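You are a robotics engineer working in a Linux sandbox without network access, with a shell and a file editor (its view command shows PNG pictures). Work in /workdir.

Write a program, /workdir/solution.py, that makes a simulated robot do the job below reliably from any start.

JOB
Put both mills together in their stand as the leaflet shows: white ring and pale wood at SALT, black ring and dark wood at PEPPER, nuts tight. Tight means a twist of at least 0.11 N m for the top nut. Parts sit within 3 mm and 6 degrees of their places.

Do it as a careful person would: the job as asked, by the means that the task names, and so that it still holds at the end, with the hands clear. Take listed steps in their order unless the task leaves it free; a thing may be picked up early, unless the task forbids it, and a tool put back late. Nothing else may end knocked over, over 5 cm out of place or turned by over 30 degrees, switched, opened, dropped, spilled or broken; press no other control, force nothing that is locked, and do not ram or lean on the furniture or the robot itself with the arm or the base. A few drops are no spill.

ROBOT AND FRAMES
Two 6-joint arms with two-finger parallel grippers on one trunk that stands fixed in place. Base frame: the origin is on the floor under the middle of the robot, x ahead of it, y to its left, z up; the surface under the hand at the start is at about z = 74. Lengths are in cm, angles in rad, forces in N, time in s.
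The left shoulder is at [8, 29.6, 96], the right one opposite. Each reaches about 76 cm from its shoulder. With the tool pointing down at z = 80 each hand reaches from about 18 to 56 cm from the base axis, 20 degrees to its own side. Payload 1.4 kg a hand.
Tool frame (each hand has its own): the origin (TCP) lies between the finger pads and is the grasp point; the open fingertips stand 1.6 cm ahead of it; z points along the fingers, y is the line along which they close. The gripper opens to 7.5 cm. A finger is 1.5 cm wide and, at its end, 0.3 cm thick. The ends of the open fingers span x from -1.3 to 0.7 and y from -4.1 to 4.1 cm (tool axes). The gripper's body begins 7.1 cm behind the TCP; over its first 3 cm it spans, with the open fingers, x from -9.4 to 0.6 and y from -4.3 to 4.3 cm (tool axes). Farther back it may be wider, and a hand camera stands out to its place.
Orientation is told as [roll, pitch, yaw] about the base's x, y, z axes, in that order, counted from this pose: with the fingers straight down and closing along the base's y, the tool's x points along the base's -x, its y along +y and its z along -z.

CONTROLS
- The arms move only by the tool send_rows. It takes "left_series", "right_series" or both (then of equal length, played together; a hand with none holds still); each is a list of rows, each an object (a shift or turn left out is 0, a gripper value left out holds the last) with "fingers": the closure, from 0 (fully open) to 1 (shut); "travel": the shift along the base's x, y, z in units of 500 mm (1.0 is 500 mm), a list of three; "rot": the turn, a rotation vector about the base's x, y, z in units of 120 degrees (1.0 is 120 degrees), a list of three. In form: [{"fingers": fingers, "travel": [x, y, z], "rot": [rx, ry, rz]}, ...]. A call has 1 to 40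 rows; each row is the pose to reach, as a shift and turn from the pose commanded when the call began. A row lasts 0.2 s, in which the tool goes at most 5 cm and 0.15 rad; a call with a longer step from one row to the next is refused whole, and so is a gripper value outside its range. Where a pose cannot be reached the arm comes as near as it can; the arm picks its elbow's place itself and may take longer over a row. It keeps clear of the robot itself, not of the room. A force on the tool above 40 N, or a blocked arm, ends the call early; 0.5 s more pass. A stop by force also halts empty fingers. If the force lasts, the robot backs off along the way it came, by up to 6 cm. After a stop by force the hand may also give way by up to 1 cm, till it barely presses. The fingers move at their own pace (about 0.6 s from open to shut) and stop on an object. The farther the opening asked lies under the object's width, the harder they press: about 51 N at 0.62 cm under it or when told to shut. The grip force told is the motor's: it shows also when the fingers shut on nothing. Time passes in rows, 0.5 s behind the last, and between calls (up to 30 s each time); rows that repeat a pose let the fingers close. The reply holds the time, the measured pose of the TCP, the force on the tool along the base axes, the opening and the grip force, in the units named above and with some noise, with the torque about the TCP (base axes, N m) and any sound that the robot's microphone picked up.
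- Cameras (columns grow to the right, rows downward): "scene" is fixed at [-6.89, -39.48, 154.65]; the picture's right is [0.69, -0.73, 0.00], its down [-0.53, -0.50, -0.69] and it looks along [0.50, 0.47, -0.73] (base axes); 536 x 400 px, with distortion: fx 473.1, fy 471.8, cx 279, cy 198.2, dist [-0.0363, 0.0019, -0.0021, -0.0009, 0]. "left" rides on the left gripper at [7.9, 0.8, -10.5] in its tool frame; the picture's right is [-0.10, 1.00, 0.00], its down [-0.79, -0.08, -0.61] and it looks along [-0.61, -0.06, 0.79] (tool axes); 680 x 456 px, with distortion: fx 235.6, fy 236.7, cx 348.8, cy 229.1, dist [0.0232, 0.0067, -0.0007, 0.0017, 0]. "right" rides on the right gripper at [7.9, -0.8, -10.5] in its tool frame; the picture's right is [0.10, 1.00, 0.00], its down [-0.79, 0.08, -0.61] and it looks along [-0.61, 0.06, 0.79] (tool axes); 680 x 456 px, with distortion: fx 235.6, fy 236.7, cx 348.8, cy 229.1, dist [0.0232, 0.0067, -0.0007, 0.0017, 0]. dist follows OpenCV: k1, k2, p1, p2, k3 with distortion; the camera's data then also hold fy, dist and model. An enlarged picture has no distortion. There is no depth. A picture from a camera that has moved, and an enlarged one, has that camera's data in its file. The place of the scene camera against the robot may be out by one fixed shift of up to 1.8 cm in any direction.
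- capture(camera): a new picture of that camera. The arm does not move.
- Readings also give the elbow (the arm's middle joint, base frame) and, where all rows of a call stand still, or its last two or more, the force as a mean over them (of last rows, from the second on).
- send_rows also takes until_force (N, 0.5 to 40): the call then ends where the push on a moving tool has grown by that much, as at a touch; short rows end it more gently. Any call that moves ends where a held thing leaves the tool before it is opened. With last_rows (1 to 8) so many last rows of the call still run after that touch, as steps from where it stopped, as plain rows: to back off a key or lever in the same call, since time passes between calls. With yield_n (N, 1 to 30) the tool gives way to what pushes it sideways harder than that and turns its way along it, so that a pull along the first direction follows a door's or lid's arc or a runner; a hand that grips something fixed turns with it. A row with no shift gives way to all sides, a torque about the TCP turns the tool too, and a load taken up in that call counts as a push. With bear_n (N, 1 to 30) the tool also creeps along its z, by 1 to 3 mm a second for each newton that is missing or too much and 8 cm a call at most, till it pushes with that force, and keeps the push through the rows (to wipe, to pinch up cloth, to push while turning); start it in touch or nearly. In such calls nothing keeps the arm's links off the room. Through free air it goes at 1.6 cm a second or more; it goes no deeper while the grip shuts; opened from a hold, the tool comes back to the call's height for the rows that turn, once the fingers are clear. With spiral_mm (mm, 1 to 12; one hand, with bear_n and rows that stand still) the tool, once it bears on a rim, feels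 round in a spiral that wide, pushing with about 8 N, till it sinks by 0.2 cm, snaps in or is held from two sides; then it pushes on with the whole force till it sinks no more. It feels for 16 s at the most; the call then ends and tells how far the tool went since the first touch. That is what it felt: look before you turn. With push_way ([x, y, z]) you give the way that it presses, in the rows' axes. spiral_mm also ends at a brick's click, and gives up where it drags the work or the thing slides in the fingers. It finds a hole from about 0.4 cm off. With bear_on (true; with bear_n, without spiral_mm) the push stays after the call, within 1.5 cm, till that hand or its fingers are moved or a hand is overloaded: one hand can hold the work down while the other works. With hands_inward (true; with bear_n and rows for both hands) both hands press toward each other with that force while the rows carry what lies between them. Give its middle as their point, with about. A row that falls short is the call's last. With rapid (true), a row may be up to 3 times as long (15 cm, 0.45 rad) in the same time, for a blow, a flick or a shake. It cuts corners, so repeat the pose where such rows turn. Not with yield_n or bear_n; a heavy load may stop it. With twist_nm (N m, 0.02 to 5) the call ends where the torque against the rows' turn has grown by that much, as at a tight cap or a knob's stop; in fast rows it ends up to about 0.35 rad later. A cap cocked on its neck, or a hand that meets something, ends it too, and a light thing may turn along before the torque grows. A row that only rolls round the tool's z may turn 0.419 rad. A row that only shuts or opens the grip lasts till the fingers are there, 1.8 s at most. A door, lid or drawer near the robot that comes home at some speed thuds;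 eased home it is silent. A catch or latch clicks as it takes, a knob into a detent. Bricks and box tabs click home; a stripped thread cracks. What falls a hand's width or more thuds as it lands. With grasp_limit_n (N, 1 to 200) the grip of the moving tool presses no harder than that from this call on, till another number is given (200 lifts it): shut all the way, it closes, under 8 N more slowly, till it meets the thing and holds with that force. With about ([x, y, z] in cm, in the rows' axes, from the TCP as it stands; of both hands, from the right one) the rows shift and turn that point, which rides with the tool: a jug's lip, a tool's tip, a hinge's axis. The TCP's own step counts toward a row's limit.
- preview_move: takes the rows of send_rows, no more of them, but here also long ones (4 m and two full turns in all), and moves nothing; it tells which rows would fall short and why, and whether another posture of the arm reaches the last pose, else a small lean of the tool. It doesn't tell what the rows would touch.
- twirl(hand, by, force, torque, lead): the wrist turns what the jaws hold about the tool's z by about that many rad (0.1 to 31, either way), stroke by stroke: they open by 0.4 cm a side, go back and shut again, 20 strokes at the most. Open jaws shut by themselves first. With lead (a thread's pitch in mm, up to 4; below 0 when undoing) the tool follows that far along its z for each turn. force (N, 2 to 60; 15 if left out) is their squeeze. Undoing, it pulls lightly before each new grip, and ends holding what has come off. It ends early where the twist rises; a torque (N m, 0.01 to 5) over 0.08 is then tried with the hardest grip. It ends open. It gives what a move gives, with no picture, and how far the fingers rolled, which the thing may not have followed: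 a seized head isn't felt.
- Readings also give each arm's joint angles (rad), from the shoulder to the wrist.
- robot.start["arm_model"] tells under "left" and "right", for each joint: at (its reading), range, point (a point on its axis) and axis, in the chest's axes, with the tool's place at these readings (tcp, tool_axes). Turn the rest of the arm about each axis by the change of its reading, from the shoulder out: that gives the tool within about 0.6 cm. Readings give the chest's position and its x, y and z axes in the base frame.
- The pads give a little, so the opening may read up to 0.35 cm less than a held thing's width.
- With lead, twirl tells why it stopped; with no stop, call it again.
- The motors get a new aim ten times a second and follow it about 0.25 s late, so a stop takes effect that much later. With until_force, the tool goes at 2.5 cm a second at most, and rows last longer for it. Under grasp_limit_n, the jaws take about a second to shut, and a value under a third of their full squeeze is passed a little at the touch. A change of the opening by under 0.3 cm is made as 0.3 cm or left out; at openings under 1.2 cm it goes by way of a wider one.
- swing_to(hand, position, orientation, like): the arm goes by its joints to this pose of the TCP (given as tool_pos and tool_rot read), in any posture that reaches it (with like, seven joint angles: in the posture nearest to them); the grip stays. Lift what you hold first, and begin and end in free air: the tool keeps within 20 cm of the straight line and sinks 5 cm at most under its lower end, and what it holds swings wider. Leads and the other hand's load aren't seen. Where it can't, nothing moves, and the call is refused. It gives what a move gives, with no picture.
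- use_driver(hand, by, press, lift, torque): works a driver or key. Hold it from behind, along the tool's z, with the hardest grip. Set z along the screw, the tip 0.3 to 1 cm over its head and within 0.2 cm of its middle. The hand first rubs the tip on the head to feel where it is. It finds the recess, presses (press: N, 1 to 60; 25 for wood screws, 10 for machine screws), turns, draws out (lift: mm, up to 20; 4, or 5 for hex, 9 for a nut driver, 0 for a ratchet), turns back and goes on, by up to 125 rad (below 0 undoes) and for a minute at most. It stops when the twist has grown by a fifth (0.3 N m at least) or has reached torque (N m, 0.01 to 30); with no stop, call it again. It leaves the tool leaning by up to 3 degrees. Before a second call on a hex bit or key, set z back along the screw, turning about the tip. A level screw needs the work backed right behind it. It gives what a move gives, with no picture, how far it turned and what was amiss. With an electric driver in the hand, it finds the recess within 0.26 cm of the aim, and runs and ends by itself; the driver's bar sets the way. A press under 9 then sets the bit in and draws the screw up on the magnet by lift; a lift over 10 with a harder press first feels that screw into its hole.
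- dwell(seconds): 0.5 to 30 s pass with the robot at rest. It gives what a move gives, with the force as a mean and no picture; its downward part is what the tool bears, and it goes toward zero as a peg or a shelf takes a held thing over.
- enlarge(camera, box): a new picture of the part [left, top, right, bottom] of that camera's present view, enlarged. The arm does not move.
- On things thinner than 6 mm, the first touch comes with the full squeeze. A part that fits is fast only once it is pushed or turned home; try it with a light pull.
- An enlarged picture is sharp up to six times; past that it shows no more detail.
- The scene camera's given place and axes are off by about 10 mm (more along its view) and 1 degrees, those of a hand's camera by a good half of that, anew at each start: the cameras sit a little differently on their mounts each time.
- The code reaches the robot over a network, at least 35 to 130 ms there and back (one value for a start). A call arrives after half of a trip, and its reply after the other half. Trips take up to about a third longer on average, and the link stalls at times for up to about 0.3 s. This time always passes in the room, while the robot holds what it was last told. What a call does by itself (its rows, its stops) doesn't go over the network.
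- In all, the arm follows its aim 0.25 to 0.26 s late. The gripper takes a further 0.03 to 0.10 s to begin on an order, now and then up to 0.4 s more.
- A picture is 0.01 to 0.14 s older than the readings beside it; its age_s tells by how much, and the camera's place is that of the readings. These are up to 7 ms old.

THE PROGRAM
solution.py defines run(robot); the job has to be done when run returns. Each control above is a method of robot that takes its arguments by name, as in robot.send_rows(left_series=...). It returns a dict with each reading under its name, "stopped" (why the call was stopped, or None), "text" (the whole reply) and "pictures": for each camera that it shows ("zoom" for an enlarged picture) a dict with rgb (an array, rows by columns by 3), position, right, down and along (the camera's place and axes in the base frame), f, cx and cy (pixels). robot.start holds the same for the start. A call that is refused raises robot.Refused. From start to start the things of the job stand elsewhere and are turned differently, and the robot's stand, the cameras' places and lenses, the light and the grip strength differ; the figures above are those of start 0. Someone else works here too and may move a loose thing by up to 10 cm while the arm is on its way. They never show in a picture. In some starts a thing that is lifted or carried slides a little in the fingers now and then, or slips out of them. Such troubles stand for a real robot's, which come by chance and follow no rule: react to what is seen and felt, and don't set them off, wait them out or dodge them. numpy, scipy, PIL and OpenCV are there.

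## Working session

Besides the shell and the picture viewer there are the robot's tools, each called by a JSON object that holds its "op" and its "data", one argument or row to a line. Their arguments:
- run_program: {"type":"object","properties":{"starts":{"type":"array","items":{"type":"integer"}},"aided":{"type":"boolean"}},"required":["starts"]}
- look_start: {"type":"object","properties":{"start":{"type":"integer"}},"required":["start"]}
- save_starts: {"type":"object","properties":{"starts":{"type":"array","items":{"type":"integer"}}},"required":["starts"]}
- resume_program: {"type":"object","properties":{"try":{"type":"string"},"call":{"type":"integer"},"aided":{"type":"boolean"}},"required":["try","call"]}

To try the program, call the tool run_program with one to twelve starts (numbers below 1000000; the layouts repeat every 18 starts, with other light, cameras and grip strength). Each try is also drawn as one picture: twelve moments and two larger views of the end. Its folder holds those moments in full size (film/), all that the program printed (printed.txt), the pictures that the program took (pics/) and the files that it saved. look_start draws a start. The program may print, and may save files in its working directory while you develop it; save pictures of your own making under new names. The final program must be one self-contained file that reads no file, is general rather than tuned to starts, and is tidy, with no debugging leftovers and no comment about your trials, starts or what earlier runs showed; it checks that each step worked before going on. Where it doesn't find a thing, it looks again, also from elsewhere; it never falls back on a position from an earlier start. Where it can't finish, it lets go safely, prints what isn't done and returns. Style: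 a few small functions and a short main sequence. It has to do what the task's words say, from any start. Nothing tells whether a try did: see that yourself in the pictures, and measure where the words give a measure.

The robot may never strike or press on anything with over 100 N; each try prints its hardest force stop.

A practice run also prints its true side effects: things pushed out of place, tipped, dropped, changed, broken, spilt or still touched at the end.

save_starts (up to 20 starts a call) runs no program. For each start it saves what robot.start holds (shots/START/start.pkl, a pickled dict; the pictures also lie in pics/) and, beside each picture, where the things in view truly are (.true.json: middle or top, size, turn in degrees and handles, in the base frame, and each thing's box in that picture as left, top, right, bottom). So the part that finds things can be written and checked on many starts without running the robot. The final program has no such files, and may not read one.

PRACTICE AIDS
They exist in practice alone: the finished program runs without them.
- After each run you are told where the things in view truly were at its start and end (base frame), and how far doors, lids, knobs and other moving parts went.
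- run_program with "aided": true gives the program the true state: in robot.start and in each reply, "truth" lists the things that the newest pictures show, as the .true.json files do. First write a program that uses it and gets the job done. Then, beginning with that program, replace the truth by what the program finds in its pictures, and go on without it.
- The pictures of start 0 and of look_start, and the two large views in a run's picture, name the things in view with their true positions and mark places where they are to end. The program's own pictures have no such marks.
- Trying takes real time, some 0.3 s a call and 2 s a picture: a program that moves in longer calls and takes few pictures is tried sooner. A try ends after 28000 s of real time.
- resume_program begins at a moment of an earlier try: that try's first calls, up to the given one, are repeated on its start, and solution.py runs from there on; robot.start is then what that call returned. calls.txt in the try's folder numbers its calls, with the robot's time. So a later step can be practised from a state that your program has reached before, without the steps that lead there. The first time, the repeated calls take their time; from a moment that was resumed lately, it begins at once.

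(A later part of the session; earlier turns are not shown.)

```bash
cd /workdir && cat src/10_geom.py src/20_arm.py src/25_shapes.py
```

```text
from types import SimpleNamespace

import cv2
import numpy as np
from scipy.linalg import block_diag
from scipy.optimize import least_squares
from scipy.spatial import ConvexHull, HalfspaceIntersection
from scipy.spatial.transform import Rotation

# Lengths are in cm and angles in rad. A pose is a 4 x 4 matrix; most helpers also take stacks of them.

TABLE = 74.0
UP = np.array([0.0, 0.0, 1.0])
rad = np.radians
inv = np.linalg.inv
norm = np.linalg.norm


def shift(x=0.0, y=0.0, z=0.0):
    xyz = np.stack(np.broadcast_arrays(x, y, z), -1)
    T = np.tile(np.eye(4), xyz.shape[:-1] + (1, 1))
    T[..., :3, 3] = xyz
    return T


def spin(axis, angle):
    """A turn about the x (0), y (1) or z (2) axis."""
    i, j = (axis + 1) % 3, (axis + 2) % 3
    T = np.tile(np.eye(4), np.shape(angle) + (1, 1))
    T[..., i, i] = T[..., j, j] = np.cos(angle)
    T[..., j, i] = np.sin(angle)
    T[..., i, j] = -np.sin(angle)
    return T


def from_twist(v):
    """The pose of a shift v[:3] and a rotation vector v[3:]."""
    v = np.asarray(v, float)
    T = shift(v[..., 0], v[..., 1], v[..., 2])
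    T[..., :3, :3] = Rotation.from_rotvec(v[..., 3:].reshape(-1, 3)).as_matrix().reshape(v.shape[:-1] + (3, 3))
    return T


def to_twist(T):
    turn = Rotation.from_matrix(T[..., :3, :3].reshape(-1, 3, 3)).as_rotvec()
    return np.concatenate([T[..., :3, 3], turn.reshape(T.shape[:-2] + (3,))], -1)


def carry(T, points):
    """Points given in the frame T, in T's parent frame."""
    return points @ np.swapaxes(T[..., :3, :3], -1, -2) + T[..., None, :3, 3]


def adjoint(T):
    """Maps a small twist in the frame T to the same motion in T's parent frame."""
    R, p = T[:3, :3], T[:3, 3]
    return np.block([[R, np.cross(p, R.T).T], [np.zeros((3, 3)), R]])


def jacobian(function, x, step=1e-4):
    here = function(x)
    return np.stack([(function(x + step * d) - here) / step for d in np.eye(len(x))], -1)


def unit(v):
    return v / (norm(v, axis=-1, keepdims=True) + 1e-12)


def grid(*axes):
    return np.stack(np.meshgrid(*axes, indexing="ij"), -1).reshape(-1, len(axes))


def wrap(angle, period=2 * np.pi):
    return (angle + period / 2) % period - period / 2


def upright(foot, yaw):
    return shift(*np.moveaxis(np.asarray(foot, float), -1, 0)) @ spin(2, yaw)


def yaw_of(T):
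    return np.arctan2(T[..., 1, 0], T[..., 0, 0])


FINGERS_DOWN = spin(1, np.pi)


def hand_pose(position, heading, tilt):
    """The tool with level jaws, its fingers raised by tilt from straight down towards heading."""
    return upright(position, heading) @ spin(1, -tilt) @ FINGERS_DOWN


# ---------------------------------------------------------------- kinematics

SHOULDERS = {"left": np.array([6.0, 30.0, 96.0]), "right": np.array([6.0, -30.0, 96.0])}
UPPER_ARM, FOREARM, WRIST, ELBOW_BEND = 26.40, 25.22, 7.39, 0.2402
FLANGE_TO_TOOL = FINGERS_DOWN @ shift(4.39, 0, 16.64)
JOINT_AXES = (2, 1, 1, 1, 0, 2)
LINKS = (shift(), shift(2), shift(z=UPPER_ARM) @ spin(1, -ELBOW_BEND),
         shift(z=FOREARM) @ spin(1, ELBOW_BEND - np.pi), shift(z=-WRIST), shift())
JOINT_LOW = np.array([-2.5, -1.536, 0.035, -1.536, -1.536, -2.059])
JOINT_HIGH = np.array([2.5, 2.059, 3.054, 1.536, 1.536, 2.059])


def joint_frames(side, q, links=LINKS):
    """The frames of the six joints and, last, of the tool."""
    frames = [shift(*SHOULDERS[side])]
    for j, axis in enumerate(JOINT_AXES):
        frames.append(frames[-1] @ links[j] @ spin(axis, q[..., j]))
    return frames[1:] + [frames[-1] @ FLANGE_TO_TOOL]


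def joint_angles(side, T):
    """Joint angles for tool poses, and how much of the arm's stretch is left (negative: out of reach)."""
    flange = T @ inv(FLANGE_TO_TOOL)
    x, y, z = np.moveaxis(flange[..., :3, 3] - SHOULDERS[side], -1, 0)
    heading = np.arctan2(y, x)
    M = spin(2, -heading) @ flange
    pitch = np.arctan2(M[..., 0, 2], M[..., 2, 2])
    sway = np.arcsin(np.clip(-M[..., 1, 2], -1, 1))
    roll = np.arctan2(M[..., 1, 0], M[..., 1, 1])
    out, up = np.hypot(x, y) - 2 + WRIST * np.sin(pitch), z + WRIST * np.cos(pitch)
    span = np.hypot(out, up)
    elbow = np.arccos(np.clip((span ** 2 - UPPER_ARM ** 2 - FOREARM ** 2) / (2 * UPPER_ARM * FOREARM), -1, 1))
    lift = np.arctan2(out, up) - np.arctan2(FOREARM * np.sin(elbow), UPPER_ARM + FOREARM * np.cos(elbow))
    wrist = np.pi + pitch - lift - elbow - ELBOW_BEND
    return np.stack([heading, lift, elbow + ELBOW_BEND, wrist, sway, roll], -1), UPPER_ARM + FOREARM - span


# ---------------------------------------------------------------- arms

# The readings' errors: shift and turn of the arm's foot, six joint offsets, sag of four joints, and a shift
# and turn of the tool on its flange. ERROR_MEAN and ERROR_SPREAD are what is assumed before measuring.
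ERROR_MEAN = np.r_[np.zeros(12), -0.007, 0, -0.004, -0.007, np.zeros(6)]
ERROR_SPREAD = np.r_[1.2, 1.2, 0.8, 0.012, 0.015, 0.003, 0.008, 0.008, 0.008, 0.05, 0.05, 0.06,
                     [0.004] * 4, [0.05] * 3, [0.005] * 3]
SHOULDER_PLAY = 0.0022
DEAD_ZONE = np.array([0.0035, 0.008, 0.0075, 0.005, 0.005, 0.005])
DEAD_ZONE_PER_CM = np.array([0, 0.00036, 0, 0, 0, 0])
FULL_OPENING = 7.5


def true_pose(side, reading, errors, slack=0.0):
    """Where the tool is when the motors tell the pose reading; slack (-1 to 1) is the first joint's play."""
    q = joint_angles(side, reading)[0]
    frames = joint_frames(side, q)
    weight = (frames[5] @ shift(z=-8))[..., :3, 3]
    levers = np.stack([np.cross(frames[j][..., :3, JOINT_AXES[j]], weight - frames[j][..., :3, 3])[..., 2] / length
                       for j, length in ((1, 50), (2, 30), (3, 10), (4, 10))], -1)
    q = q + errors[6:12]
    q[..., 1:5] += errors[12:16] * levers
    q[..., 0] -= SHOULDER_PLAY * slack
    return joint_frames(side, q, (from_twist(errors[:6]),) + LINKS[1:])[-1] @ from_twist(errors[16:])


def displaced(T, step):
    """T moved by step[:3] and turned about its own origin by step[3:], both in base axes."""
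    moved = from_twist(step)
    moved[..., :3, :3] = moved[..., :3, :3] @ T[..., :3, :3]
    moved[..., :3, 3] += T[..., :3, 3]
    return moved


def displacement(start, end):
    step = to_twist(end @ inv(start))
    step[..., :3] = end[..., :3, 3] - start[..., :3, 3]
    return step


def straight(start, end, step=1.0, turn=0.06):
    """Poses along the straight way from start (left out) to end."""
    way = displacement(start, end)
    count = int(max(norm(way[:3]) / step, norm(way[3:]) / turn)) + 1
    return displaced(start, np.linspace(0, 1, count + 1)[1:, None] * way)


def lead(side, q, trend):
    """How far the aim of the joints has to run ahead of them for friction to let them follow the trend."""
    reach = norm(joint_frames(side, q)[-1][..., :2, 3] - SHOULDERS[side][:2], axis=-1)
    dead_zone = DEAD_ZONE + np.maximum(reach - 33, 0)[..., None] * DEAD_ZONE_PER_CM
    return dead_zone * np.tanh(trend / 0.003)


class Trouble(Exception):
    """A step did not work."""


class Link:
    """The robot, with its newest readings."""

    def __init__(self, robot):
        self.robot, self.now = robot, dict(robot.start)
        self.arms = [Arm(self, side) for side in SHOULDERS]

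    def call(self, control, **arguments):
        reply = getattr(self.robot, control)(**arguments)
        self.now.update(reply)
        return reply


class Arm:
    """One arm with its camera. Poses are true poses, as far as the calibration knows them."""

    def __init__(self, link, side):
        self.link, self.side = link, side
        self.errors, self.slack, self.ahead = ERROR_MEAN.copy(), 0.0, np.zeros(6)
        self.lens = link.now["pictures"][side]
        self.given_mount = inv(self.reading) @ camera_pose(self.lens)
        self.mount = self.given_mount.copy()
        self.table_tint, self.held, self.hold, self.in_hand = None, None, None, None

    @property
    def other(self):
        return self.link.arms[self is self.link.arms[0]]

    def read(self, name):
        return self.link.now[f"{self.side}_{name}"]

    @property
    def reading(self):
        T = shift(*self.read("tool_pos"))
        T[:3, :3] = Rotation.from_euler("xyz", self.read("tool_rot")).as_matrix()
        return T @ FINGERS_DOWN

    @property
    def pose(self):
        return true_pose(self.side, self.reading, self.errors, self.slack)

    @property
    def width(self):
        return self.read("width")

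    @property
    def joints(self):
        return joint_angles(self.side, self.reading)[0]

    def as_read(self, poses):
        """What the motors tell when the tool is at these poses."""
        reading = poses
        for _ in range(3):
            reading = displaced(reading, displacement(self.as_true(reading), poses))
        return reading

    def as_true(self, readings):
        return true_pose(self.side, readings, self.errors, self.slack)

    def joints_for(self, poses):
        return joint_angles(self.side, self.as_read(poses))[0]

    def pose_at(self, q):
        return self.as_true(joint_frames(self.side, q)[-1])

    def send(self, steps, fingers=None, **options):
        """Plays rows (shift and turn from the present aim); tells whether they ended at a rising twist or fell short."""
        rows = [dict(travel=(s[:3] / 50).tolist(), rot=(s[3:] / rad(120)).tolist()) for s in steps]
        if fingers is not None:
            rows = [dict(row, fingers=fingers) for row in rows]
        before = self.joints[0]
        reply = self.link.call("send_rows", **{self.side + "_series": rows}, **options)
        self.slack = float(np.clip(self.slack + (self.joints[0] - before) / SHOULDER_PLAY, -1, 1))
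        stop = reply["stopped"] or ""
        ending = "twist" if "torque grew" in stop else "short" if "short by" in reply["text"] else None
        if ending or stop:
            self.ahead = np.zeros(6)
        if stop and ending != "twist":
            raise Trouble(f"the {self.side} arm was stopped ({stop})")
        return ending

    def drive(self, path, touching=False, **options):
        """Takes the joints along the path, aiming ahead by what friction holds back. Unless the hand touches
        something, a part of the miss is put down to the load and allowed for from then on."""
        way = np.vstack([self.joints] * 3 + [path])
        aims = path + lead(self.side, path, way[3:] - way[:-3])
        corners = joint_frames(self.side, np.vstack([self.joints + self.ahead, aims]))[-1]
        poses = np.concatenate([corners[:1]] + [straight(a, b, 4.5, 0.14) for a, b in zip(corners, corners[1:])])
        for first in range(0, len(poses) - 1, 40):
            ending = self.send(displacement(poses[first], poses[first + 1:first + 41]), **options)
            if ending:
                return ending
        self.ahead = aims[-1] - self.joints - (0 if touching else 0.35) * (path[-1] - self.joints)
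        return None

    def follow(self, poses, **options):
        return self.drive(self.joints_for(poses), **options)

    def move(self, goal, step=1.2, **options):
        return self.follow(straight(self.pose, goal, step), **options)

    @property
    def part_pose(self):
        return self.pose @ self.in_hand

    def holding(self, poses):
        """The tool's poses that have the held part at these poses."""
        return poses @ inv(self.in_hand)

    def relax(self):
        """Stops pushing on whatever the hand touches."""
        self.drive(self.joints[None], touching=True)

    def settle(self, goal, point, within, tries=10):
        """Corrects till the given point of the tool is within that distance, sideways, of its place at the goal.
        Every move misses a little; small misses are mended with the three big joints alone."""
        for _ in range(tries):
            off = displacement(self.pose @ shift(*point), goal @ shift(*point))
            if norm(off[:2]) < within and abs(off[2]) < within + 0.15 and norm(off[3:]) < 0.018:
                return True
            q = self.joints
            if norm(off[3:]) > 0.014:
                change = self.joints_for(goal) - q
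            else:
                slope = jacobian(lambda q: carry(self.pose_at(q), np.array([point]))[0], q)[:, :3]
                change = np.r_[np.linalg.solve(slope.T @ slope + 9 * np.eye(3), slope.T @ off[:3]), 0, 0, 0]
            change[0] += SHOULDER_PLAY * np.tanh(abs(change[0]) / 0.002) * (np.sign(change[0]) - self.slack)
            self.drive((q + change)[None])
        return False

    def open_to(self, width):
        self.send(np.zeros((2, 6)), fingers=float(np.clip(1 - width / FULL_OPENING, 0, 1)))

    def grip(self, force):
        self.send(np.zeros((3, 6)), fingers=1.0, grasp_limit_n=force)

    def enlarge(self, middle, share):
        """A picture without distortion of that share of the camera's view; middle runs from 0 to 1."""
        middle = np.clip(middle, share / 2, 1 - share / 2)
        box = np.r_[middle - share / 2, middle + share / 2] * np.tile(self.lens["rgb"].shape[1::-1], 2)
        reply = self.link.call("enlarge", camera=self.side, box=box.round(1).tolist())
        return View(reply["pictures"]["zoom"], self.pose @ self.mount, self)

    def look(self, point, size):
        """A picture of a field size cm high round the point."""
        lens, (x, y, z) = self.lens, carry(inv(self.pose @ self.mount), np.array([point]))[0]
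        ray = np.array([x, y]) / max(z, 1.0)
        ray *= 1 + lens["dist"][0] * (ray @ ray) + lens["dist"][1] * (ray @ ray) ** 2
        share = lens["f"] * size * norm([x, y, z]) / max(z, 1.0) ** 2 / len(lens["rgb"])
        return self.enlarge((lens["f"] * ray + [lens["cx"], lens["cy"]]) / lens["rgb"].shape[1::-1], np.clip(share, 1 / 6, 1))


# ---------------------------------------------------------------- shapes
# A shape tells its edges as seen from an eye in its own frame: points, their tangents and, where that is
# known, the direction in which the picture gets brighter.

def polyline(corners, spacing):
    """Points at about the spacing along a line through the corners, and their tangents."""
    corners = np.asarray(corners, float)
    steps = np.diff(corners, axis=0)
    length = np.r_[0, np.cumsum(norm(steps, axis=1))]
    count = max(1, int(length[-1] / spacing))
    at = (np.arange(count) + 0.5) * length[-1] / count
    piece = np.searchsorted(length, at) - 1
    tangents = unit(steps)[piece]
    return corners[piece] + tangents * (at - length[piece])[:, None], tangents


def square(half, centre):
    return centre + half * np.array([[1, 1, 0], [-1, 1, 0], [-1, -1, 0], [1, -1, 0], [1, 1, 0]])


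def joined(pieces):
    return tuple(np.concatenate(column) for column in zip(*pieces))


class StandShape:
    """The stand; its origin is the middle of its top, and SALT is at -x."""
    HALF, CORNER, SOCKET_HALF, PLATE, HEIGHT = (11.2, 5.2), 1.84, 1.266, 0.76, 2.0
    SOCKETS = np.array([[-5.8, 0.6, 0], [5.8, 0.6, 0]])
    middle, radius, spacing = np.zeros(3), HALF[0], 0.25

    def edges(self, eye, spacing):
        angles = np.linspace(0, np.pi / 2, 9) + np.pi / 2 * np.arange(4)[:, None]
        centres = np.array([[1, 1], [-1, 1], [-1, -1], [1, -1]]) * np.subtract(self.HALF, self.CORNER)
        rim = (centres[:, None] + self.CORNER * np.dstack([np.cos(angles), np.sin(angles)])).reshape(-1, 2)
        points, tangents = polyline(np.c_[rim, np.zeros(len(rim))][np.r_[:len(rim), 0]], spacing)
        inward = np.cross(UP, tangents)
        pieces = [(points, tangents, inward)]
        facing = ((points - eye) * inward).sum(1) > 0.2 * eye[2]
        pieces.append((points[facing] - self.PLATE * UP, tangents[facing], inward[facing]))
        for socket in self.SOCKETS:
            points, tangents = polyline(square(self.SOCKET_HALF, socket), spacing / 1.5)
            pieces.append((points, tangents, np.cross(tangents, UP)))
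        return joined(pieces)


class Fingers:
    """The two fingers in the tool's frame: wedges whose flat inner faces are width apart."""
    FRONT, TIP, BASE = 0.62, 1.6, -6.3
    BACK = np.array([[-0.55, 1.55], [-2.1, -0.2], [-9.4, -5.3], [-9.4, -6.3]])
    THICKNESS = np.array([[0.275, 1.6], [0.735, -1.0], [2.4, -5.8]])
    middle, spacing = np.zeros(3), 0.05

    def __init__(self, width):
        self.half = width / 2

    def back(self, z):
        return np.interp(-z, -self.BACK[:, 1], self.BACK[:, 0])

    def thickness(self, z):
        return np.interp(-z, -self.THICKNESS[:, 1], self.THICKNESS[:, 0])

    def edges(self, eye, spacing):
        pieces = []
        for side in (-1, 1):
            outer = [[self.FRONT, side * (self.half + self.thickness(z)), z] for z in (1.3, -0.8)]
            inner = [[self.back(z), side * self.half, z] for z in (1.35, -0.1)]
            tip = [[x, side * self.half, self.TIP] for x in (0.3, -0.4)]
            end = [[self.FRONT, side * (self.half + y), self.TIP] for y in (0.06, 0.22)]
            for line, brighter in ((outer, (0, side, 0)), (inner, (0, -side, 0)), (tip, UP), (end, UP)):
                points, tangents = polyline(line, spacing / (3 if line is end else 1))
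                pieces.append((points, tangents, np.tile(brighter, (len(points), 1))))
        return joined(pieces)

    def hides(self, eye, points, margin):
        way = points[:, None] + unit(eye - points)[:, None] * np.r_[0:4:0.12, 4:30:0.4][:, None]
        x, y, z = np.moveaxis(way, -1, 0)
        finger = (abs(y) > self.half - margin) & (abs(y) < self.half + self.thickness(z) + margin)
        body = (abs(y) < 4.6) & (z < self.BASE)
        return ((finger | body) & (z < self.TIP + margin) & (z > -20)
                & (x < self.FRONT + margin) & (x > self.back(z) - margin)).any(1)


class Turned:
    """A body of revolution. Its profile runs (radius, height) from the foot up the outside to the top;
    creases are the numbers of the profile's corners that show as a line against the body itself."""
    spacing = 0.04

    def __init__(self, profile, creases=(), bore=0.0):
        self.profile, self.creases, self.bore = np.array(profile, float), creases, bore
        self.radius, self.height = self.profile.max(0)
        self.middle = UP * self.height / 2
        heights = np.linspace(0, self.height, 100)
        self.heart = UP * np.average(heights, weights=np.interp(heights, *self.profile.T[::-1]) ** 2)

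    def rests(self):
        """The poses in which it can rest on the table with its heart over the origin, upright first."""
        section = np.vstack([self.profile, self.profile * [-1, 1]]) - self.heart[1:]
        hull, poses = ConvexHull(section), []
        for ends, (outward, upward, offset) in zip(section[hull.simplices], hull.equations):
            along = ends @ [-upward, outward]
            if outward > -1e-6 and along.min() < -0.2 and along.max() > 0.2:
                poses.append(shift(z=TABLE - offset) @ spin(1, np.arctan2(abs(outward), -upward)) @ shift(*-self.heart))
        return sorted(poses, key=lambda T: -T[2, 2])

    def lying(self):
        return min(self.rests(), key=lambda T: abs(T[2, 2]))

    def hides(self, eye, points, margin):
        rays = unit(eye - points)
        nearest = ((self.middle - points) * rays).sum(1, keepdims=True)
        steps = np.maximum(nearest + np.linspace(-1, 1, 90) * np.hypot(self.radius, self.height / 2), 0.05)
        x, y, z = np.moveaxis(points[:, None] + rays[:, None] * steps[..., None], -1, 0)
        radius = np.interp(z, self.profile[:, 1], self.profile[:, 0])
        return ((z > -margin) & (z < self.height + margin) & (np.hypot(x, y) < radius + margin)).any(1)

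    def edges(self, eye, spacing):
        corners = np.vstack([[0, 0], self.profile, [0, self.height]])
        normals = unit(np.diff(corners, axis=0))[:, ::-1] * [1, -1]
        distance, bearing = np.hypot(*eye[:2]), np.arctan2(eye[1], eye[0])

        def faces_eye(k, angles):
            return (normals[k, 0] * (distance * np.cos(angles - bearing) - corners[k, 0])
                    + normals[k, 1] * (eye[2] - corners[k, 1])) > 0

        def circle(radius, z):
            angles = np.linspace(0, 2 * np.pi, int(2 * np.pi * radius / spacing) + 4, endpoint=False)
            outward = np.c_[np.cos(angles), np.sin(angles), 0 * angles]
            return angles, radius * outward + z * UP, np.cross(UP, outward)

        pieces = []
        for k in range(1, len(corners) - 1):
            angles, points, tangents = circle(*corners[k])
            below, above = faces_eye(k - 1, angles), faces_eye(k, angles)
            keep = (below != above) | (below & above & (k - 1 in self.creases))
            pieces.append((points[keep], tangents[keep]))
            if abs(normals[k, 0]) > 0.05:
                cosine = (corners[k, 0] - normals[k, 1] / normals[k, 0] * (eye[2] - corners[k, 1])) / distance
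                for angle in bearing + np.array([-1, 1]) * np.arccos(cosine) if abs(cosine) < 1 else ():
                    ends = corners[k:k + 2, [0, 0, 1]] * [np.cos(angle), np.sin(angle), 1]
                    pieces.append(polyline(ends, spacing))
        if self.bore and eye[2] > self.height + 0.1 * distance:
            pieces.append(circle(self.bore, self.height)[1:])
        points, tangents = joined(pieces)
        keep = ~self.hides(eye, points, -0.02)
        return points[keep], tangents[keep], np.zeros((keep.sum(), 3))


class Spindle(Turned):
    """A turned rod, burr and flange on a square foot, which takes the place of the profile's first piece."""

    def __init__(self, profile, creases, half, chamfer):
        super().__init__(profile, creases)
        self.half, self.chamfer, self.flange = half, chamfer, self.profile[1, 1]
        self.foot = SimpleNamespace(edges=self.foot_edges, middle=np.zeros(3), spacing=self.spacing)

    def foot_edges(self, eye, spacing):
        corners = square(self.half, UP * self.chamfer)
        facing = (corners[:-1] + corners[1:])[:, :2] @ eye[:2] > 2 * self.half ** 2 + 0.3 * norm(eye[:2])
        lines = [corners[k:k + 2] for k in range(4) if facing[k]]
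        lines += [[corners[k], [*corners[k, :2], self.flange]] for k in range(4) if facing[k] != facing[k - 1]]
        points, tangents = joined([polyline(line, spacing) for line in lines or [corners]])
        keep = ~self.hides(eye, points, 0.0)
        return points[keep], tangents[keep], np.zeros((keep.sum(), 3))

    def edges(self, eye, spacing):
        turned = super().edges(eye, spacing)
        keep = turned[0][:, 2] > self.flange - 0.01
        return joined([[column[keep] for column in turned], self.foot_edges(eye, spacing)])


STAND = StandShape()
SPINDLE = Spindle([(1.0, 0.0), (1.0, 0.81), (1.75, 0.81), (1.75, 1.11), (1.25, 1.11), (1.25, 1.5), (0.6, 2.7),
                   (0.3, 2.7), (0.3, 15.02), (0.18, 15.2)], creases=(3,), half=1.205, chamfer=0.12)
RING = Turned([(1.77, 0.0), (1.9, 0.05), (1.9, 1.4), (1.75, 1.6)], creases=(3,), bore=1.31)
BARREL = Turned([(2.57, 0.0), (2.69, 0.22), (2.69, 2.03), (2.15, 4.95), (2.095, 5.7), (2.15, 6.32), (2.49, 8.78),
                 (2.44, 9.6), (2.29, 9.8)], bore=1.33)
HEAD = Turned([(0.935, 0.0), (1.11, 0.19), (1.11, 0.8), (2.1, 0.8), (2.57, 1.59), (2.595, 2.77), (2.415, 3.26),
               (1.69, 4.26), (1.4, 4.4)], bore=0.335)
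NUT = Turned([(0.535, 0.0), (1.077, 0.305), (1.077, 1.41), (0.8, 1.8)], creases=(3,))
```

```bash
cd /workdir && cat src/30_vision.py src/40_calib.py src/50_plan.py
```

```text
# ---------------------------------------------------------------- fitting outlines to pictures

def camera_pose(picture):
    T = shift(*picture["position"])
    T[:3, :3] = Rotation.from_matrix(np.transpose([picture[k] for k in ("right", "down", "along")])).as_matrix()
    return T


def blur(image, sigma):
    return cv2.GaussianBlur(image, (0, 0), sigma)


def sample(image, pixels, outside=0.0):
    """The image at pixel positions (an array of rows x columns x 2), interpolated."""
    return cv2.remap(image, pixels.astype(np.float32), None, cv2.INTER_LINEAR, borderValue=(outside,) * 3)


def tints(rgb):
    """Colours in units of how much the table's own colour varies."""
    red, green, blue = np.moveaxis(np.log(rgb + 8), -1, 0)
    return np.stack([(green - red) / 0.04, (green - blue) / 0.09, green / 0.8], -1)


class View:
    """A picture, with the pose of its camera and the fingers of both hands as they then were."""

    def __init__(self, picture, pose, arm):
        self.rgb = np.asarray(picture["rgb"], np.float32)
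        self.f, self.centre = picture["f"], np.array([picture["cx"], picture["cy"]])
        self.pose, self.size, self.table_tint = pose, np.array(self.rgb.shape[1::-1]), arm.table_tint
        self.fingers = [(Fingers(hand.width), hand.pose) for hand in (arm, arm.other)]
        red, green, blue = np.moveaxis(self.rgb, -1, 0)
        self.features = blur(np.dstack([(red + green + blue) / 3, 1.5 * (red - green), 0.7 * (green - blue)]), 0.8)

    @property
    def eye(self):
        return self.pose[:3, 3]

    def project(self, points):
        local = carry(inv(self.pose), points)
        return self.centre + self.f * local[..., :2] / np.maximum(local[..., 2:], 0.1)

    def rays(self, pixels):
        local = np.concatenate([(pixels - self.centre) / self.f, np.ones(pixels.shape[:-1] + (1,))], -1)
        return local @ self.pose[:3, :3].T

    def at_height(self, pixels, z):
        rays = self.rays(pixels)
        return self.eye + rays * ((z - self.eye[2]) / np.minimum(rays[..., 2], -1e-3))[..., None]

    def shows(self, pixels, border=4):
        return np.all((pixels > border) & (pixels < self.size - 1 - border), -1)

    def covered(self):
        """1 where the picture shows something other than the table, else 0."""
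        return (norm(tints(blur(self.rgb, 1.3)) - self.table_tint, axis=-1) > 1.2).astype(np.float32)

    def edge_field(self, tolerance):
        """Direction of the edges within the tolerance (pixels) as cosine and sine of twice their angle."""
        smooth = blur(self.features, 0.5 + tolerance / 4)
        dy, dx = np.gradient(smooth, axis=(0, 1))
        xx, yy, xy = (blur((a * b).sum(-1), tolerance / 2) for a, b in ((dx, dx), (dy, dy), (dx, dy)))
        return np.dstack([xx - yy, 2 * xy]) / (xx + yy + (6 / (1 + tolerance / 2)) ** 2)[..., None]


class Trace:
    """The visible edges of a shape at the pose T in a view, and how they move with a small change of T."""

    def __init__(self, view, shape, T, hiders=()):
        eye = carry(inv(T), view.eye[None])[0]
        self.scale = view.f / max(carry(inv(view.pose) @ T, shape.middle[None])[0, 2], 1.0)
        points, tangents, brighter = shape.edges(eye, max(5 / self.scale, shape.spacing))
        world = carry(T, points)
        keep = view.shows(view.project(world))
        for hider, place in hiders:
            keep &= ~hider.hides(carry(inv(place), view.eye[None])[0], carry(inv(place), world), 0.12)
        self.visible = keep.mean() if len(keep) else 0.0
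        points, tangents, brighter, world = points[keep], tangents[keep], brighter[keep], world[keep]
        self.points, self.pixels = points, view.project(world)

        def flow(direction):
            return (view.project(world + 1e-3 * direction @ T[:3, :3].T) - self.pixels) * 1e3

        self.along = unit(flow(tangents))
        self.normals = self.along[:, ::-1] * [1, -1]
        self.polarity = np.sign(np.round((flow(brighter) * self.normals).sum(-1), 3))
        self.flows = np.stack([flow(a) for a in np.eye(3)] + [flow(np.cross(a, points)) for a in np.eye(3)], -1)
        self.slopes = np.einsum("nk,nkj->nj", self.normals, self.flows)

    def peaks(self, view, reach):
        """Edges across the trace within reach: their offsets in pixels and strengths from 0 to 1."""
        offsets = np.arange(-reach - 2, reach + 2.1)
        lines = self.pixels[:, None] + offsets[:, None] * self.normals[:, None]
        values = np.mean([sample(view.features, lines + k * self.along[:, None], np.nan) for k in (-1.5, 0, 1.5)], 0)
        change = np.nan_to_num(values[:, 2:] - values[:, :-2]) / 2
        power = norm(change, axis=-1)
        before, here, after = power[:, :-2], power[:, 1:-1], power[:, 2:]
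        where = offsets[2:-2] + np.clip(0.5 * (before - after) / (before - 2 * here + after - 1e-6), -0.5, 0.5)
        proper = (here >= before) & (here > after) & (change[:, 1:-1, 0] * self.polarity[:, None] >= 0)
        return where, proper * here ** 2 / (here ** 2 + 2.0 ** 2)


def seek(view, shape, T, cov, hiders):
    """Slides the shape's outline over the picture, and tries its two most uncertain other changes, as far as
    cov allows. Returns the pose that best meets edges, and how near that is in pixels."""
    trace = Trace(view, shape, T, hiders)
    if len(trace.pixels) < 12:
        return T, 0.0
    flow = trace.flows.mean(0)
    slide = flow @ cov @ flow.T + np.eye(2)
    gain = cov @ flow.T @ inv(slide)
    root = np.linalg.cholesky(cov - gain @ flow @ cov + 1e-12 * np.eye(6))
    _, sizes, modes = np.linalg.svd(trace.slopes @ root / np.sqrt(len(trace.pixels)), full_matrices=False)
    tolerance = float(np.clip(max(sizes[0] / 4, sizes[1] / 2, norm(sizes[2:])), 1.5, 9))
    stride = int(max(1, tolerance * 0.7))
    rx, ry = (np.clip(3.5 * np.sqrt(np.diag(slide)), 4, 220) // stride * stride).astype(int)
    field = np.pad(view.edge_field(tolerance), ((ry, ry), (rx, rx), (0, 0)))
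    shifts = np.dstack(np.meshgrid(np.arange(-rx, rx + 1, stride), np.arange(-ry, ry + 1, stride)))
    unlikely = np.einsum("abi,ij,abj->ab", shifts, inv(slide), shifts)
    points, normals = trace.points[::len(trace.points) // 80 + 1], trace.normals[::len(trace.points) // 80 + 1]
    directions = np.c_[normals[:, 0] ** 2 - normals[:, 1] ** 2, 2 * normals.prod(1)].astype(np.float32)
    counts = np.minimum(np.round(1.5 * sizes[:2] / tolerance - 0.3), (6, 3))
    best = (-np.inf, T)
    for amounts in grid(*(np.arange(-n, n + 1) * 3 / (n + 0.5) for n in counts)):
        change = root @ modes[:2].T @ amounts
        pixels = np.clip(view.project(carry(T @ from_twist(change), points)).round().astype(int), 0, view.size - 1)
        score = sum(field[v:v + 2 * ry + 1:stride, u:u + 2 * rx + 1:stride] @ direction
                    for (u, v), direction in zip(pixels, directions))
        score = score / len(points) - 0.004 * (unlikely + amounts @ amounts)
        if score.max() > best[0]:
            best = score.max(), T @ from_twist(change + gain @ shifts.reshape(-1, 2)[score.argmax()])
    return best[1], tolerance


class Fit:
    """The pose of a shape that lays its outline on the picture's edges, starting from the pose T whose
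    uncertainty (shift and turn in its own axes) is cov. quality is the share of the outline that was met."""

    def __init__(self, view, shape, T, cov, hiders=()):
        self.pose, self.cov, self.information, self.quality, self.visible = T, cov, np.zeros((6, 6)), 0.0, 0.0
        pose, tolerance = seek(view, shape, T, cov, hiders)
        for width in np.geomspace(max(1.5 * tolerance, 1.0), 0.8, 5):
            trace = Trace(view, shape, pose, hiders)
            if len(trace.pixels) < 12:
                return
            where, strength = trace.peaks(view, int(3 * width + 2))
            noise = max(width, 0.012 * trace.scale) ** 2 * max(1.0, len(where) / 60)
            before, step = to_twist(inv(T) @ pose), np.zeros(6)
            for _ in range(6):
                share = strength * np.exp(-0.5 * ((where - (trace.slopes @ step)[:, None]) / width) ** 2)
                share /= share.sum(1, keepdims=True) + 0.1
                information = (trace.slopes.T * share.sum(1)) @ trace.slopes / noise
                pull = trace.slopes.T @ (share * where).sum(1) / noise - inv(cov) @ before
                step = np.linalg.solve(information + inv(cov), pull)
            pose = pose @ from_twist(step)
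        near = abs(where - (trace.slopes @ step)[:, None]) < max(1.2, 0.025 * trace.scale)
        self.pose, self.information, self.cov = pose, information, inv(information + inv(cov))
        self.quality, self.visible = (strength * near).max(1).mean(), trace.visible


def spread(*deviations):
    return np.diag(np.square(np.hstack(deviations)))


def loose(pose, pivot, shifts, turns):
    """The uncertainty of a pose that may be shifted along the pivot's axes and turned about them."""
    lever = adjoint(inv(pose) @ pivot)
    return lever @ spread(shifts, turns) @ lever.T


class Guess:
    """Where a shape is thought to be; radius is that of the piece whose size in a picture tells its distance."""
    MET = 0.55

    def __init__(self, shape, pose, cov, radius=None):
        self.shape, self.pose, self.cov, self.radius, self.qualities = shape, pose, cov, radius or shape.radius, []

    @property
    def middle(self):
        return carry(self.pose, self.shape.middle[None])[0]

    @property
    def seen(self):
        return max(self.qualities, default=0) > self.MET

    def blur_error(self, view):
        """The shift along the line of sight that the blur of an outline can feign, in the shape's own axes."""
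        sight = self.middle - view.eye
        return (0.05 * unit(sight) + 0.7 * sight * (sight @ view.pose[:3, 2]) / (view.f * self.radius)) @ self.pose[:3, :3]


def measure(views, guesses, hiders):
    """Corrects the guesses so that they fit the views; hiders(view, guess) tells what may be in the way.
    The first view's camera is trusted. Each further one may be a little off, by the same for all guesses."""
    size, cov = 6 * len(guesses), block_diag(*[guess.cov for guess in guesses])
    for view in views:
        anchor, doubt = shift(*guesses[0].middle), 0.01 if view is views[0] else 1.0
        cov = block_diag(cov[:size, :size], doubt ** 2 * spread([0.25] * 3, [0.005] * 3))
        for k, guess in enumerate(guesses):
            slope = np.c_[np.eye(size)[6 * k:6 * k + 6], adjoint(inv(guess.pose) @ anchor)]
            sight = np.r_[guess.blur_error(view), 0, 0, 0]
            prior = slope @ cov @ slope.T + np.outer(sight, sight) + spread([0.01] * 3, [0.001] * 3)
            fit = Fit(view, guess.shape, guess.pose, prior, hiders(view, guess))
            guess.qualities.append(fit.quality)
            if fit.quality > Guess.MET:
                gain = cov @ slope.T @ inv(prior)
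                *changes, offset = from_twist((gain @ to_twist(inv(guess.pose) @ fit.pose)).reshape(-1, 6))
                cov = cov - gain @ (prior - fit.cov) @ gain.T
                view.pose = anchor @ inv(anchor @ offset) @ view.pose
                for other, change in zip(guesses, changes):
                    other.pose = other.pose @ change


# ---------------------------------------------------------------- calibration

def measure_mount(arm):
    """Finds how the camera sits on the hand from its pictures of the fingers, and the table's colour in it."""
    arm.table_tint = np.median(tints(arm.enlarge(np.array([0.5, 0.25]), 0.4).rgb), axis=(0, 1))
    turn = adjoint(shift(*arm.mount[:3, 3]))
    cov = turn @ spread([0.55] * 3, [0.009] * 3) @ turn.T
    for width in (2.6, 6.0, 4.0):
        arm.open_to(width)
        view = arm.look(carry(arm.pose, np.array([[-0.3, 0, 0.6]]))[0], 0.67 * (width + 3.5))
        fit = Fit(view, Fingers(arm.width), arm.pose, cov)
        if fit.quality > 0.6:
            arm.mount = inv(fit.pose) @ view.pose
            cov = fit.cov + spread([0.02] * 3, [0.001] * 3)


class Calibration:
    """Works out the errors of both arms' readings, and where the stand is, from pictures of the stand. It also
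    collects the table's colours beside it."""
    NOISE = spread([0.03] * 3, [0.0008] * 3)

    def __init__(self, arms, stand):
        self.arms, self.sights, self.tints = arms, [], {side: [] for side in SHOULDERS}
        self.mean = np.r_[stand[:2, 3], yaw_of(stand), ERROR_MEAN, ERROR_MEAN]
        self.deviation = np.r_[3.0, 3.0, 0.1, ERROR_SPREAD, ERROR_SPREAD]
        self.x, self.cov = self.mean.copy(), spread(self.deviation)

    def errors(self, x, side):
        return x[3:].reshape(2, -1)[int(side == "right")]

    def stand(self, x=None):
        x = self.x if x is None else x
        return shift(x[0], x[1], TABLE + STAND.HEIGHT) @ spin(2, x[2])

    def stand_from_tool(self, x, side, reading, slack):
        return inv(true_pose(side, reading, self.errors(x, side), slack)) @ self.stand(x)

    def observe(self, arm):
        """Takes one more picture of the stand into account; tells whether the stand was where it should be."""
        state, back = (arm.side, arm.reading, arm.slack), inv(self.stand()) @ arm.pose
        slope = jacobian(lambda x: to_twist(back @ self.stand_from_tool(x, *state)), self.x)
        noise = adjoint(back) @ self.NOISE @ adjoint(back).T
        doubt = slope @ self.cov @ slope.T + 9 * noise
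        view = arm.look(self.stand()[:3, 3], 19 + 3 * np.sqrt(np.trace(doubt[:3, :3])))
        fit = Fit(view, STAND, self.stand(), doubt, view.fingers)
        fit = Fit(view, STAND, fit.pose, spread([0.15] * 3, [0.015] * 3), view.fingers)
        if fit.quality < 0.72 or fit.visible < 0.6:
            return False
        self.sights.append((*state, inv(fit.pose) @ arm.pose, inv(np.linalg.cholesky(fit.cov + noise))))
        self.solve()
        beside = view.project(carry(fit.pose, grid(np.arange(-15, 16.0), [-10, -9, 9, 10], [-STAND.HEIGHT])))
        self.tints[arm.side] += list(tints(sample(view.rgb, beside[None]))[0, view.shows(beside)])
        return True

    def solve(self):
        groups = [(side, *map(np.array, zip(*[s[1:] for s in self.sights if s[0] == side])))
                  for side in {s[0] for s in self.sights}]

        def misfit(z):
            x = self.mean + z * self.deviation
            rows = [np.einsum("nij,nj->ni", whiten, to_twist(seen @ self.stand_from_tool(x, side, reading, slack)))
                    for side, reading, slack, seen, whiten in groups]
            return np.r_[np.concatenate(rows).ravel(), z]

        result = least_squares(misfit, (self.x - self.mean) / self.deviation, loss="soft_l1", f_scale=2.5, max_nfev=6)
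        self.x = self.mean + result.x * self.deviation
        self.cov = inv(result.jac.T @ result.jac) * np.outer(self.deviation, self.deviation)
        for arm in self.arms:
            arm.errors = self.errors(self.x, arm.side)


def calibration_poses(arm, stand, count):
    """Poses high over the table that show the stand, in postures as different as can be."""
    heading = np.arctan2(*(stand - SHOULDERS[arm.side])[1::-1])
    turn, reach, z, aim, tilt, roll = np.random.default_rng(0).uniform(
        [-0.35, 25, 95, -1.0, -0.1, -0.2], [0.35, 58, 102, 1.0, 0.8, 0.2], (4000, 6)).T
    places = np.c_[SHOULDERS[arm.side][:2] + reach[:, None] * np.c_[np.cos(heading + turn), np.sin(heading + turn)], z]
    poses = hand_pose(places, heading + turn + aim, tilt) @ spin(2, roll)
    q, room = joint_room(arm, poses)
    x, y, depth = carry(inv(poses @ arm.mount), stand[None])[:, 0].T
    good = (room > 1) & (abs(x / depth) < 0.6) & (abs(y / depth + 0.48) < 0.2) & (depth > 0)
    good &= (poses @ arm.mount)[:, 2, 3] - stand[2] > 0.55 * depth
    poses, q = poses[good], q[good] * [2, 1, 1, 1, 1, 0.7]
    chosen = [norm(q - q.mean(0), axis=1).argmin()]
    while len(chosen) < count:
        chosen.append(norm(q[:, None] - q[chosen], axis=-1).min(1).argmax())
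    return poses[chosen]


# ---------------------------------------------------------------- keeping clear of things

def hand_balls(width):
    """Balls (x, y, z, radius in the tool's frame) that cover the fingers, the gripper's body and the camera."""
    fingers, balls = Fingers(width), []
    for z in (1.45, 0.4, -0.8, -2.0, -3.3, -4.6, -5.8):
        back, thickness = fingers.back(z), fingers.thickness(z)
        faces = fingers.half + np.array([0.15, thickness - 0.15] if thickness > 0.6 else [thickness / 2])
        balls.append(grid(np.linspace(0.47, back + 0.15, int(2 - back / 1.4)), np.r_[faces, -faces], [z], [0.15]))
    balls += [grid(np.linspace(-9, 0.2, 7), np.linspace(-4.2, 4.2, 7), [-6.7], [0.4]),
              grid(np.linspace(-8.2, -0.6, 3), np.linspace(-3.2, 3.2, 3), [-8.6], [1.6]),
              grid([-4.39], [0], [-12.5, -15.5, -18.5], [3.6]),
              grid([0.5, 2.5, 4.5, 6.5], [0], [-11.7], [1.1]),
              grid([8.6], [-0.8, 0.8], [-11.4], [1.6])]
    return np.vstack(balls)


def arm_balls(side, q):
    """Balls along the forearm and the wrist."""
    elbow, wrist, swivel = (frame[..., None, :3, 3] for frame in joint_frames(side, q)[2:5])
    centres = np.concatenate([elbow + (wrist - elbow) * np.linspace(0, 1, 6)[:, None], swivel], -2)
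    return np.concatenate([centres, np.full(centres.shape[:-1] + (1,), 4.5)], -1)


def placed_balls(poses, balls):
    centres = carry(poses, balls[:, :3])
    return np.concatenate([centres, np.broadcast_to(balls[:, 3:], centres.shape[:-1] + (1,))], -1)


def block(T, half):
    """A box about the pose T as planes (outward normal, distance)."""
    normals = np.vstack([T[:3, :3].T, -T[:3, :3].T])
    return np.c_[normals, normals @ T[:3, 3] + np.r_[half, half]]


BEAM = block(shift(4.75, 0, 81), (11.75, 45.5, 7))
TRUNK = [[-6, 0, 4, 200], [6, 30, 7, 102], [6, -30, 7, 102]]


class Obstacles:
    """Upright posts (x, y, radius, top), convex blocks, balls and the table."""

    def __init__(self, posts, blocks, balls):
        self.posts, self.blocks, self.balls = np.reshape(posts, (-1, 4)), blocks, np.reshape(balls, (-1, 4))

    def distance(self, balls, table=True):
        """The least gap for each set of balls. The table is known so well that it needs hardly any."""
        centres, radii = balls[..., :3].astype(np.float32), balls[..., 3]
        gap = np.full(radii.shape, np.inf)
        for x, y, radius, top in self.posts:
            beside, above = np.hypot(centres[..., 0] - x, centres[..., 1] - y) - radius, centres[..., 2] - top
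            gap = np.minimum(gap, np.where((beside > 0) & (above > 0), np.hypot(beside, above), np.maximum(beside, above)))
        for planes in self.blocks:
            gap = np.minimum(gap, (centres @ planes[:, :3].T - planes[:, 3]).max(-1))
        low, high = centres.reshape(-1, 3).min(0), centres.reshape(-1, 3).max(0)
        for ball in self.balls:
            if norm(np.clip(ball[:3], low, high) - ball[:3]) < ball[3] + 12:
                gap = np.minimum(gap, norm(centres - ball[:3], axis=-1) - ball[3])
        over_table = centres[..., 2] - radii - TABLE if table else np.inf
        return np.minimum(gap - radii, np.where(over_table > 0.15, over_table + 2.5, over_table)).min(-1)


def joint_room(arm, poses):
    """Joint angles for the poses, and how far these are from the arm's limits (about in cm; negative: beyond)."""
    q, stretch = joint_angles(arm.side, arm.as_read(poses))
    return q, np.minimum(stretch - 0.3, 15 * (np.minimum(q - JOINT_LOW, JOINT_HIGH - q).min(-1) - 0.04))


def clearance(arm, poses, balls, obstacles, q=None):
    q = joint_angles(arm.side, poses)[0] if q is None else q
    return obstacles.distance(np.concatenate([placed_balls(poses, balls), arm_balls(arm.side, q)], -2))


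def swing(arm, start, end, step=1.5):
    """Poses from start (left out) to end with the joints turning evenly."""
    q = arm.joints_for(np.array([start, end]))
    fine = q[0] + np.linspace(0, 1, 13)[:, None] * (q[1] - q[0])
    tools = joint_frames(arm.side, fine)[-1]
    legs = displacement(tools[:-1], tools[1:])
    count = int(12 * max(norm(legs[:, :3], axis=1).max() / step, norm(legs[:, 3:], axis=1).max() / (0.035 * step))) + 1
    q = q[0] + np.linspace(0, 1, count + 1)[1:, None] * (q[1] - q[0])
    return arm.pose_at(q)


def stopovers(arm, T):
    """The pose T and poses in reach above it and towards the shoulder."""
    back = unit((SHOULDERS[arm.side] - T[:3, 3]) * [1, 1, 0])
    heights = [T[2, 3] + 5] + [z for z in (92, 98, 104, 110) if z > T[2, 3] + 7]
    steps = np.array([np.r_[back * pull + UP * (z - T[2, 3]), 0, 0, 0] for z in heights for pull in (0, 5, 12, 22)])
    poses = displaced(T, steps)
    return [T, *poses[joint_room(arm, poses)[1] > 0]]


def find_way(arm, goal, balls, obstacles):
    """A clear way from the tool's pose to the goal as a list of corners, or None. The gap to the obstacles has to
    grow away from both ends, up to a margin that is as wide as can be had."""
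    start = arm.pose
    ends = np.array([start, goal])
    at_ends, known = clearance(arm, ends, balls, obstacles), {}
    outs, ins = stopovers(arm, start), stopovers(arm, goal)

    def is_clear(a, b, margin, slope):
        key = (a.tobytes(), b.tobytes())
        if key not in known:
            poses = swing(arm, a, b)
            known[key] = clearance(arm, poses, balls, obstacles), norm(poses[:, None, :3, 3] - ends[:, :3, 3], axis=-1)
        gaps, away = known[key]
        return np.all(gaps >= np.minimum(margin, (at_ends - 0.25 + slope * away).min(1)))

    ways = sorted(([start, a, b, goal] for a in outs for b in ins),
                  key=lambda way: norm(np.diff([T[:3, 3] for T in way], axis=0), axis=1).sum())
    for margin, slope in ((7.0, 0.3), (3.0, 0.1), (1.2, 0.1)):
        for way in ways:
            if all(is_clear(way[k], way[k + 1], margin, slope) for k in (0, 2, 1)):
                return [T for k, T in enumerate(way) if k == 0 or T is not way[k - 1]]
    return None


def travel(arm, goal, balls, obstacles):
    """Goes to the goal round the obstacles; tells whether it got there."""
    way = find_way(arm, goal, balls, obstacles)
    if way is None:
        return False
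    legs = [swing(arm, a, b, 3.0 if norm(a[:3, 3] - b[:3, 3]) > 12 else 2.0) for a, b in zip(way, way[1:])]
    return not arm.follow(np.concatenate([np.concatenate([leg, leg[-1:]]) for leg in legs]))
```

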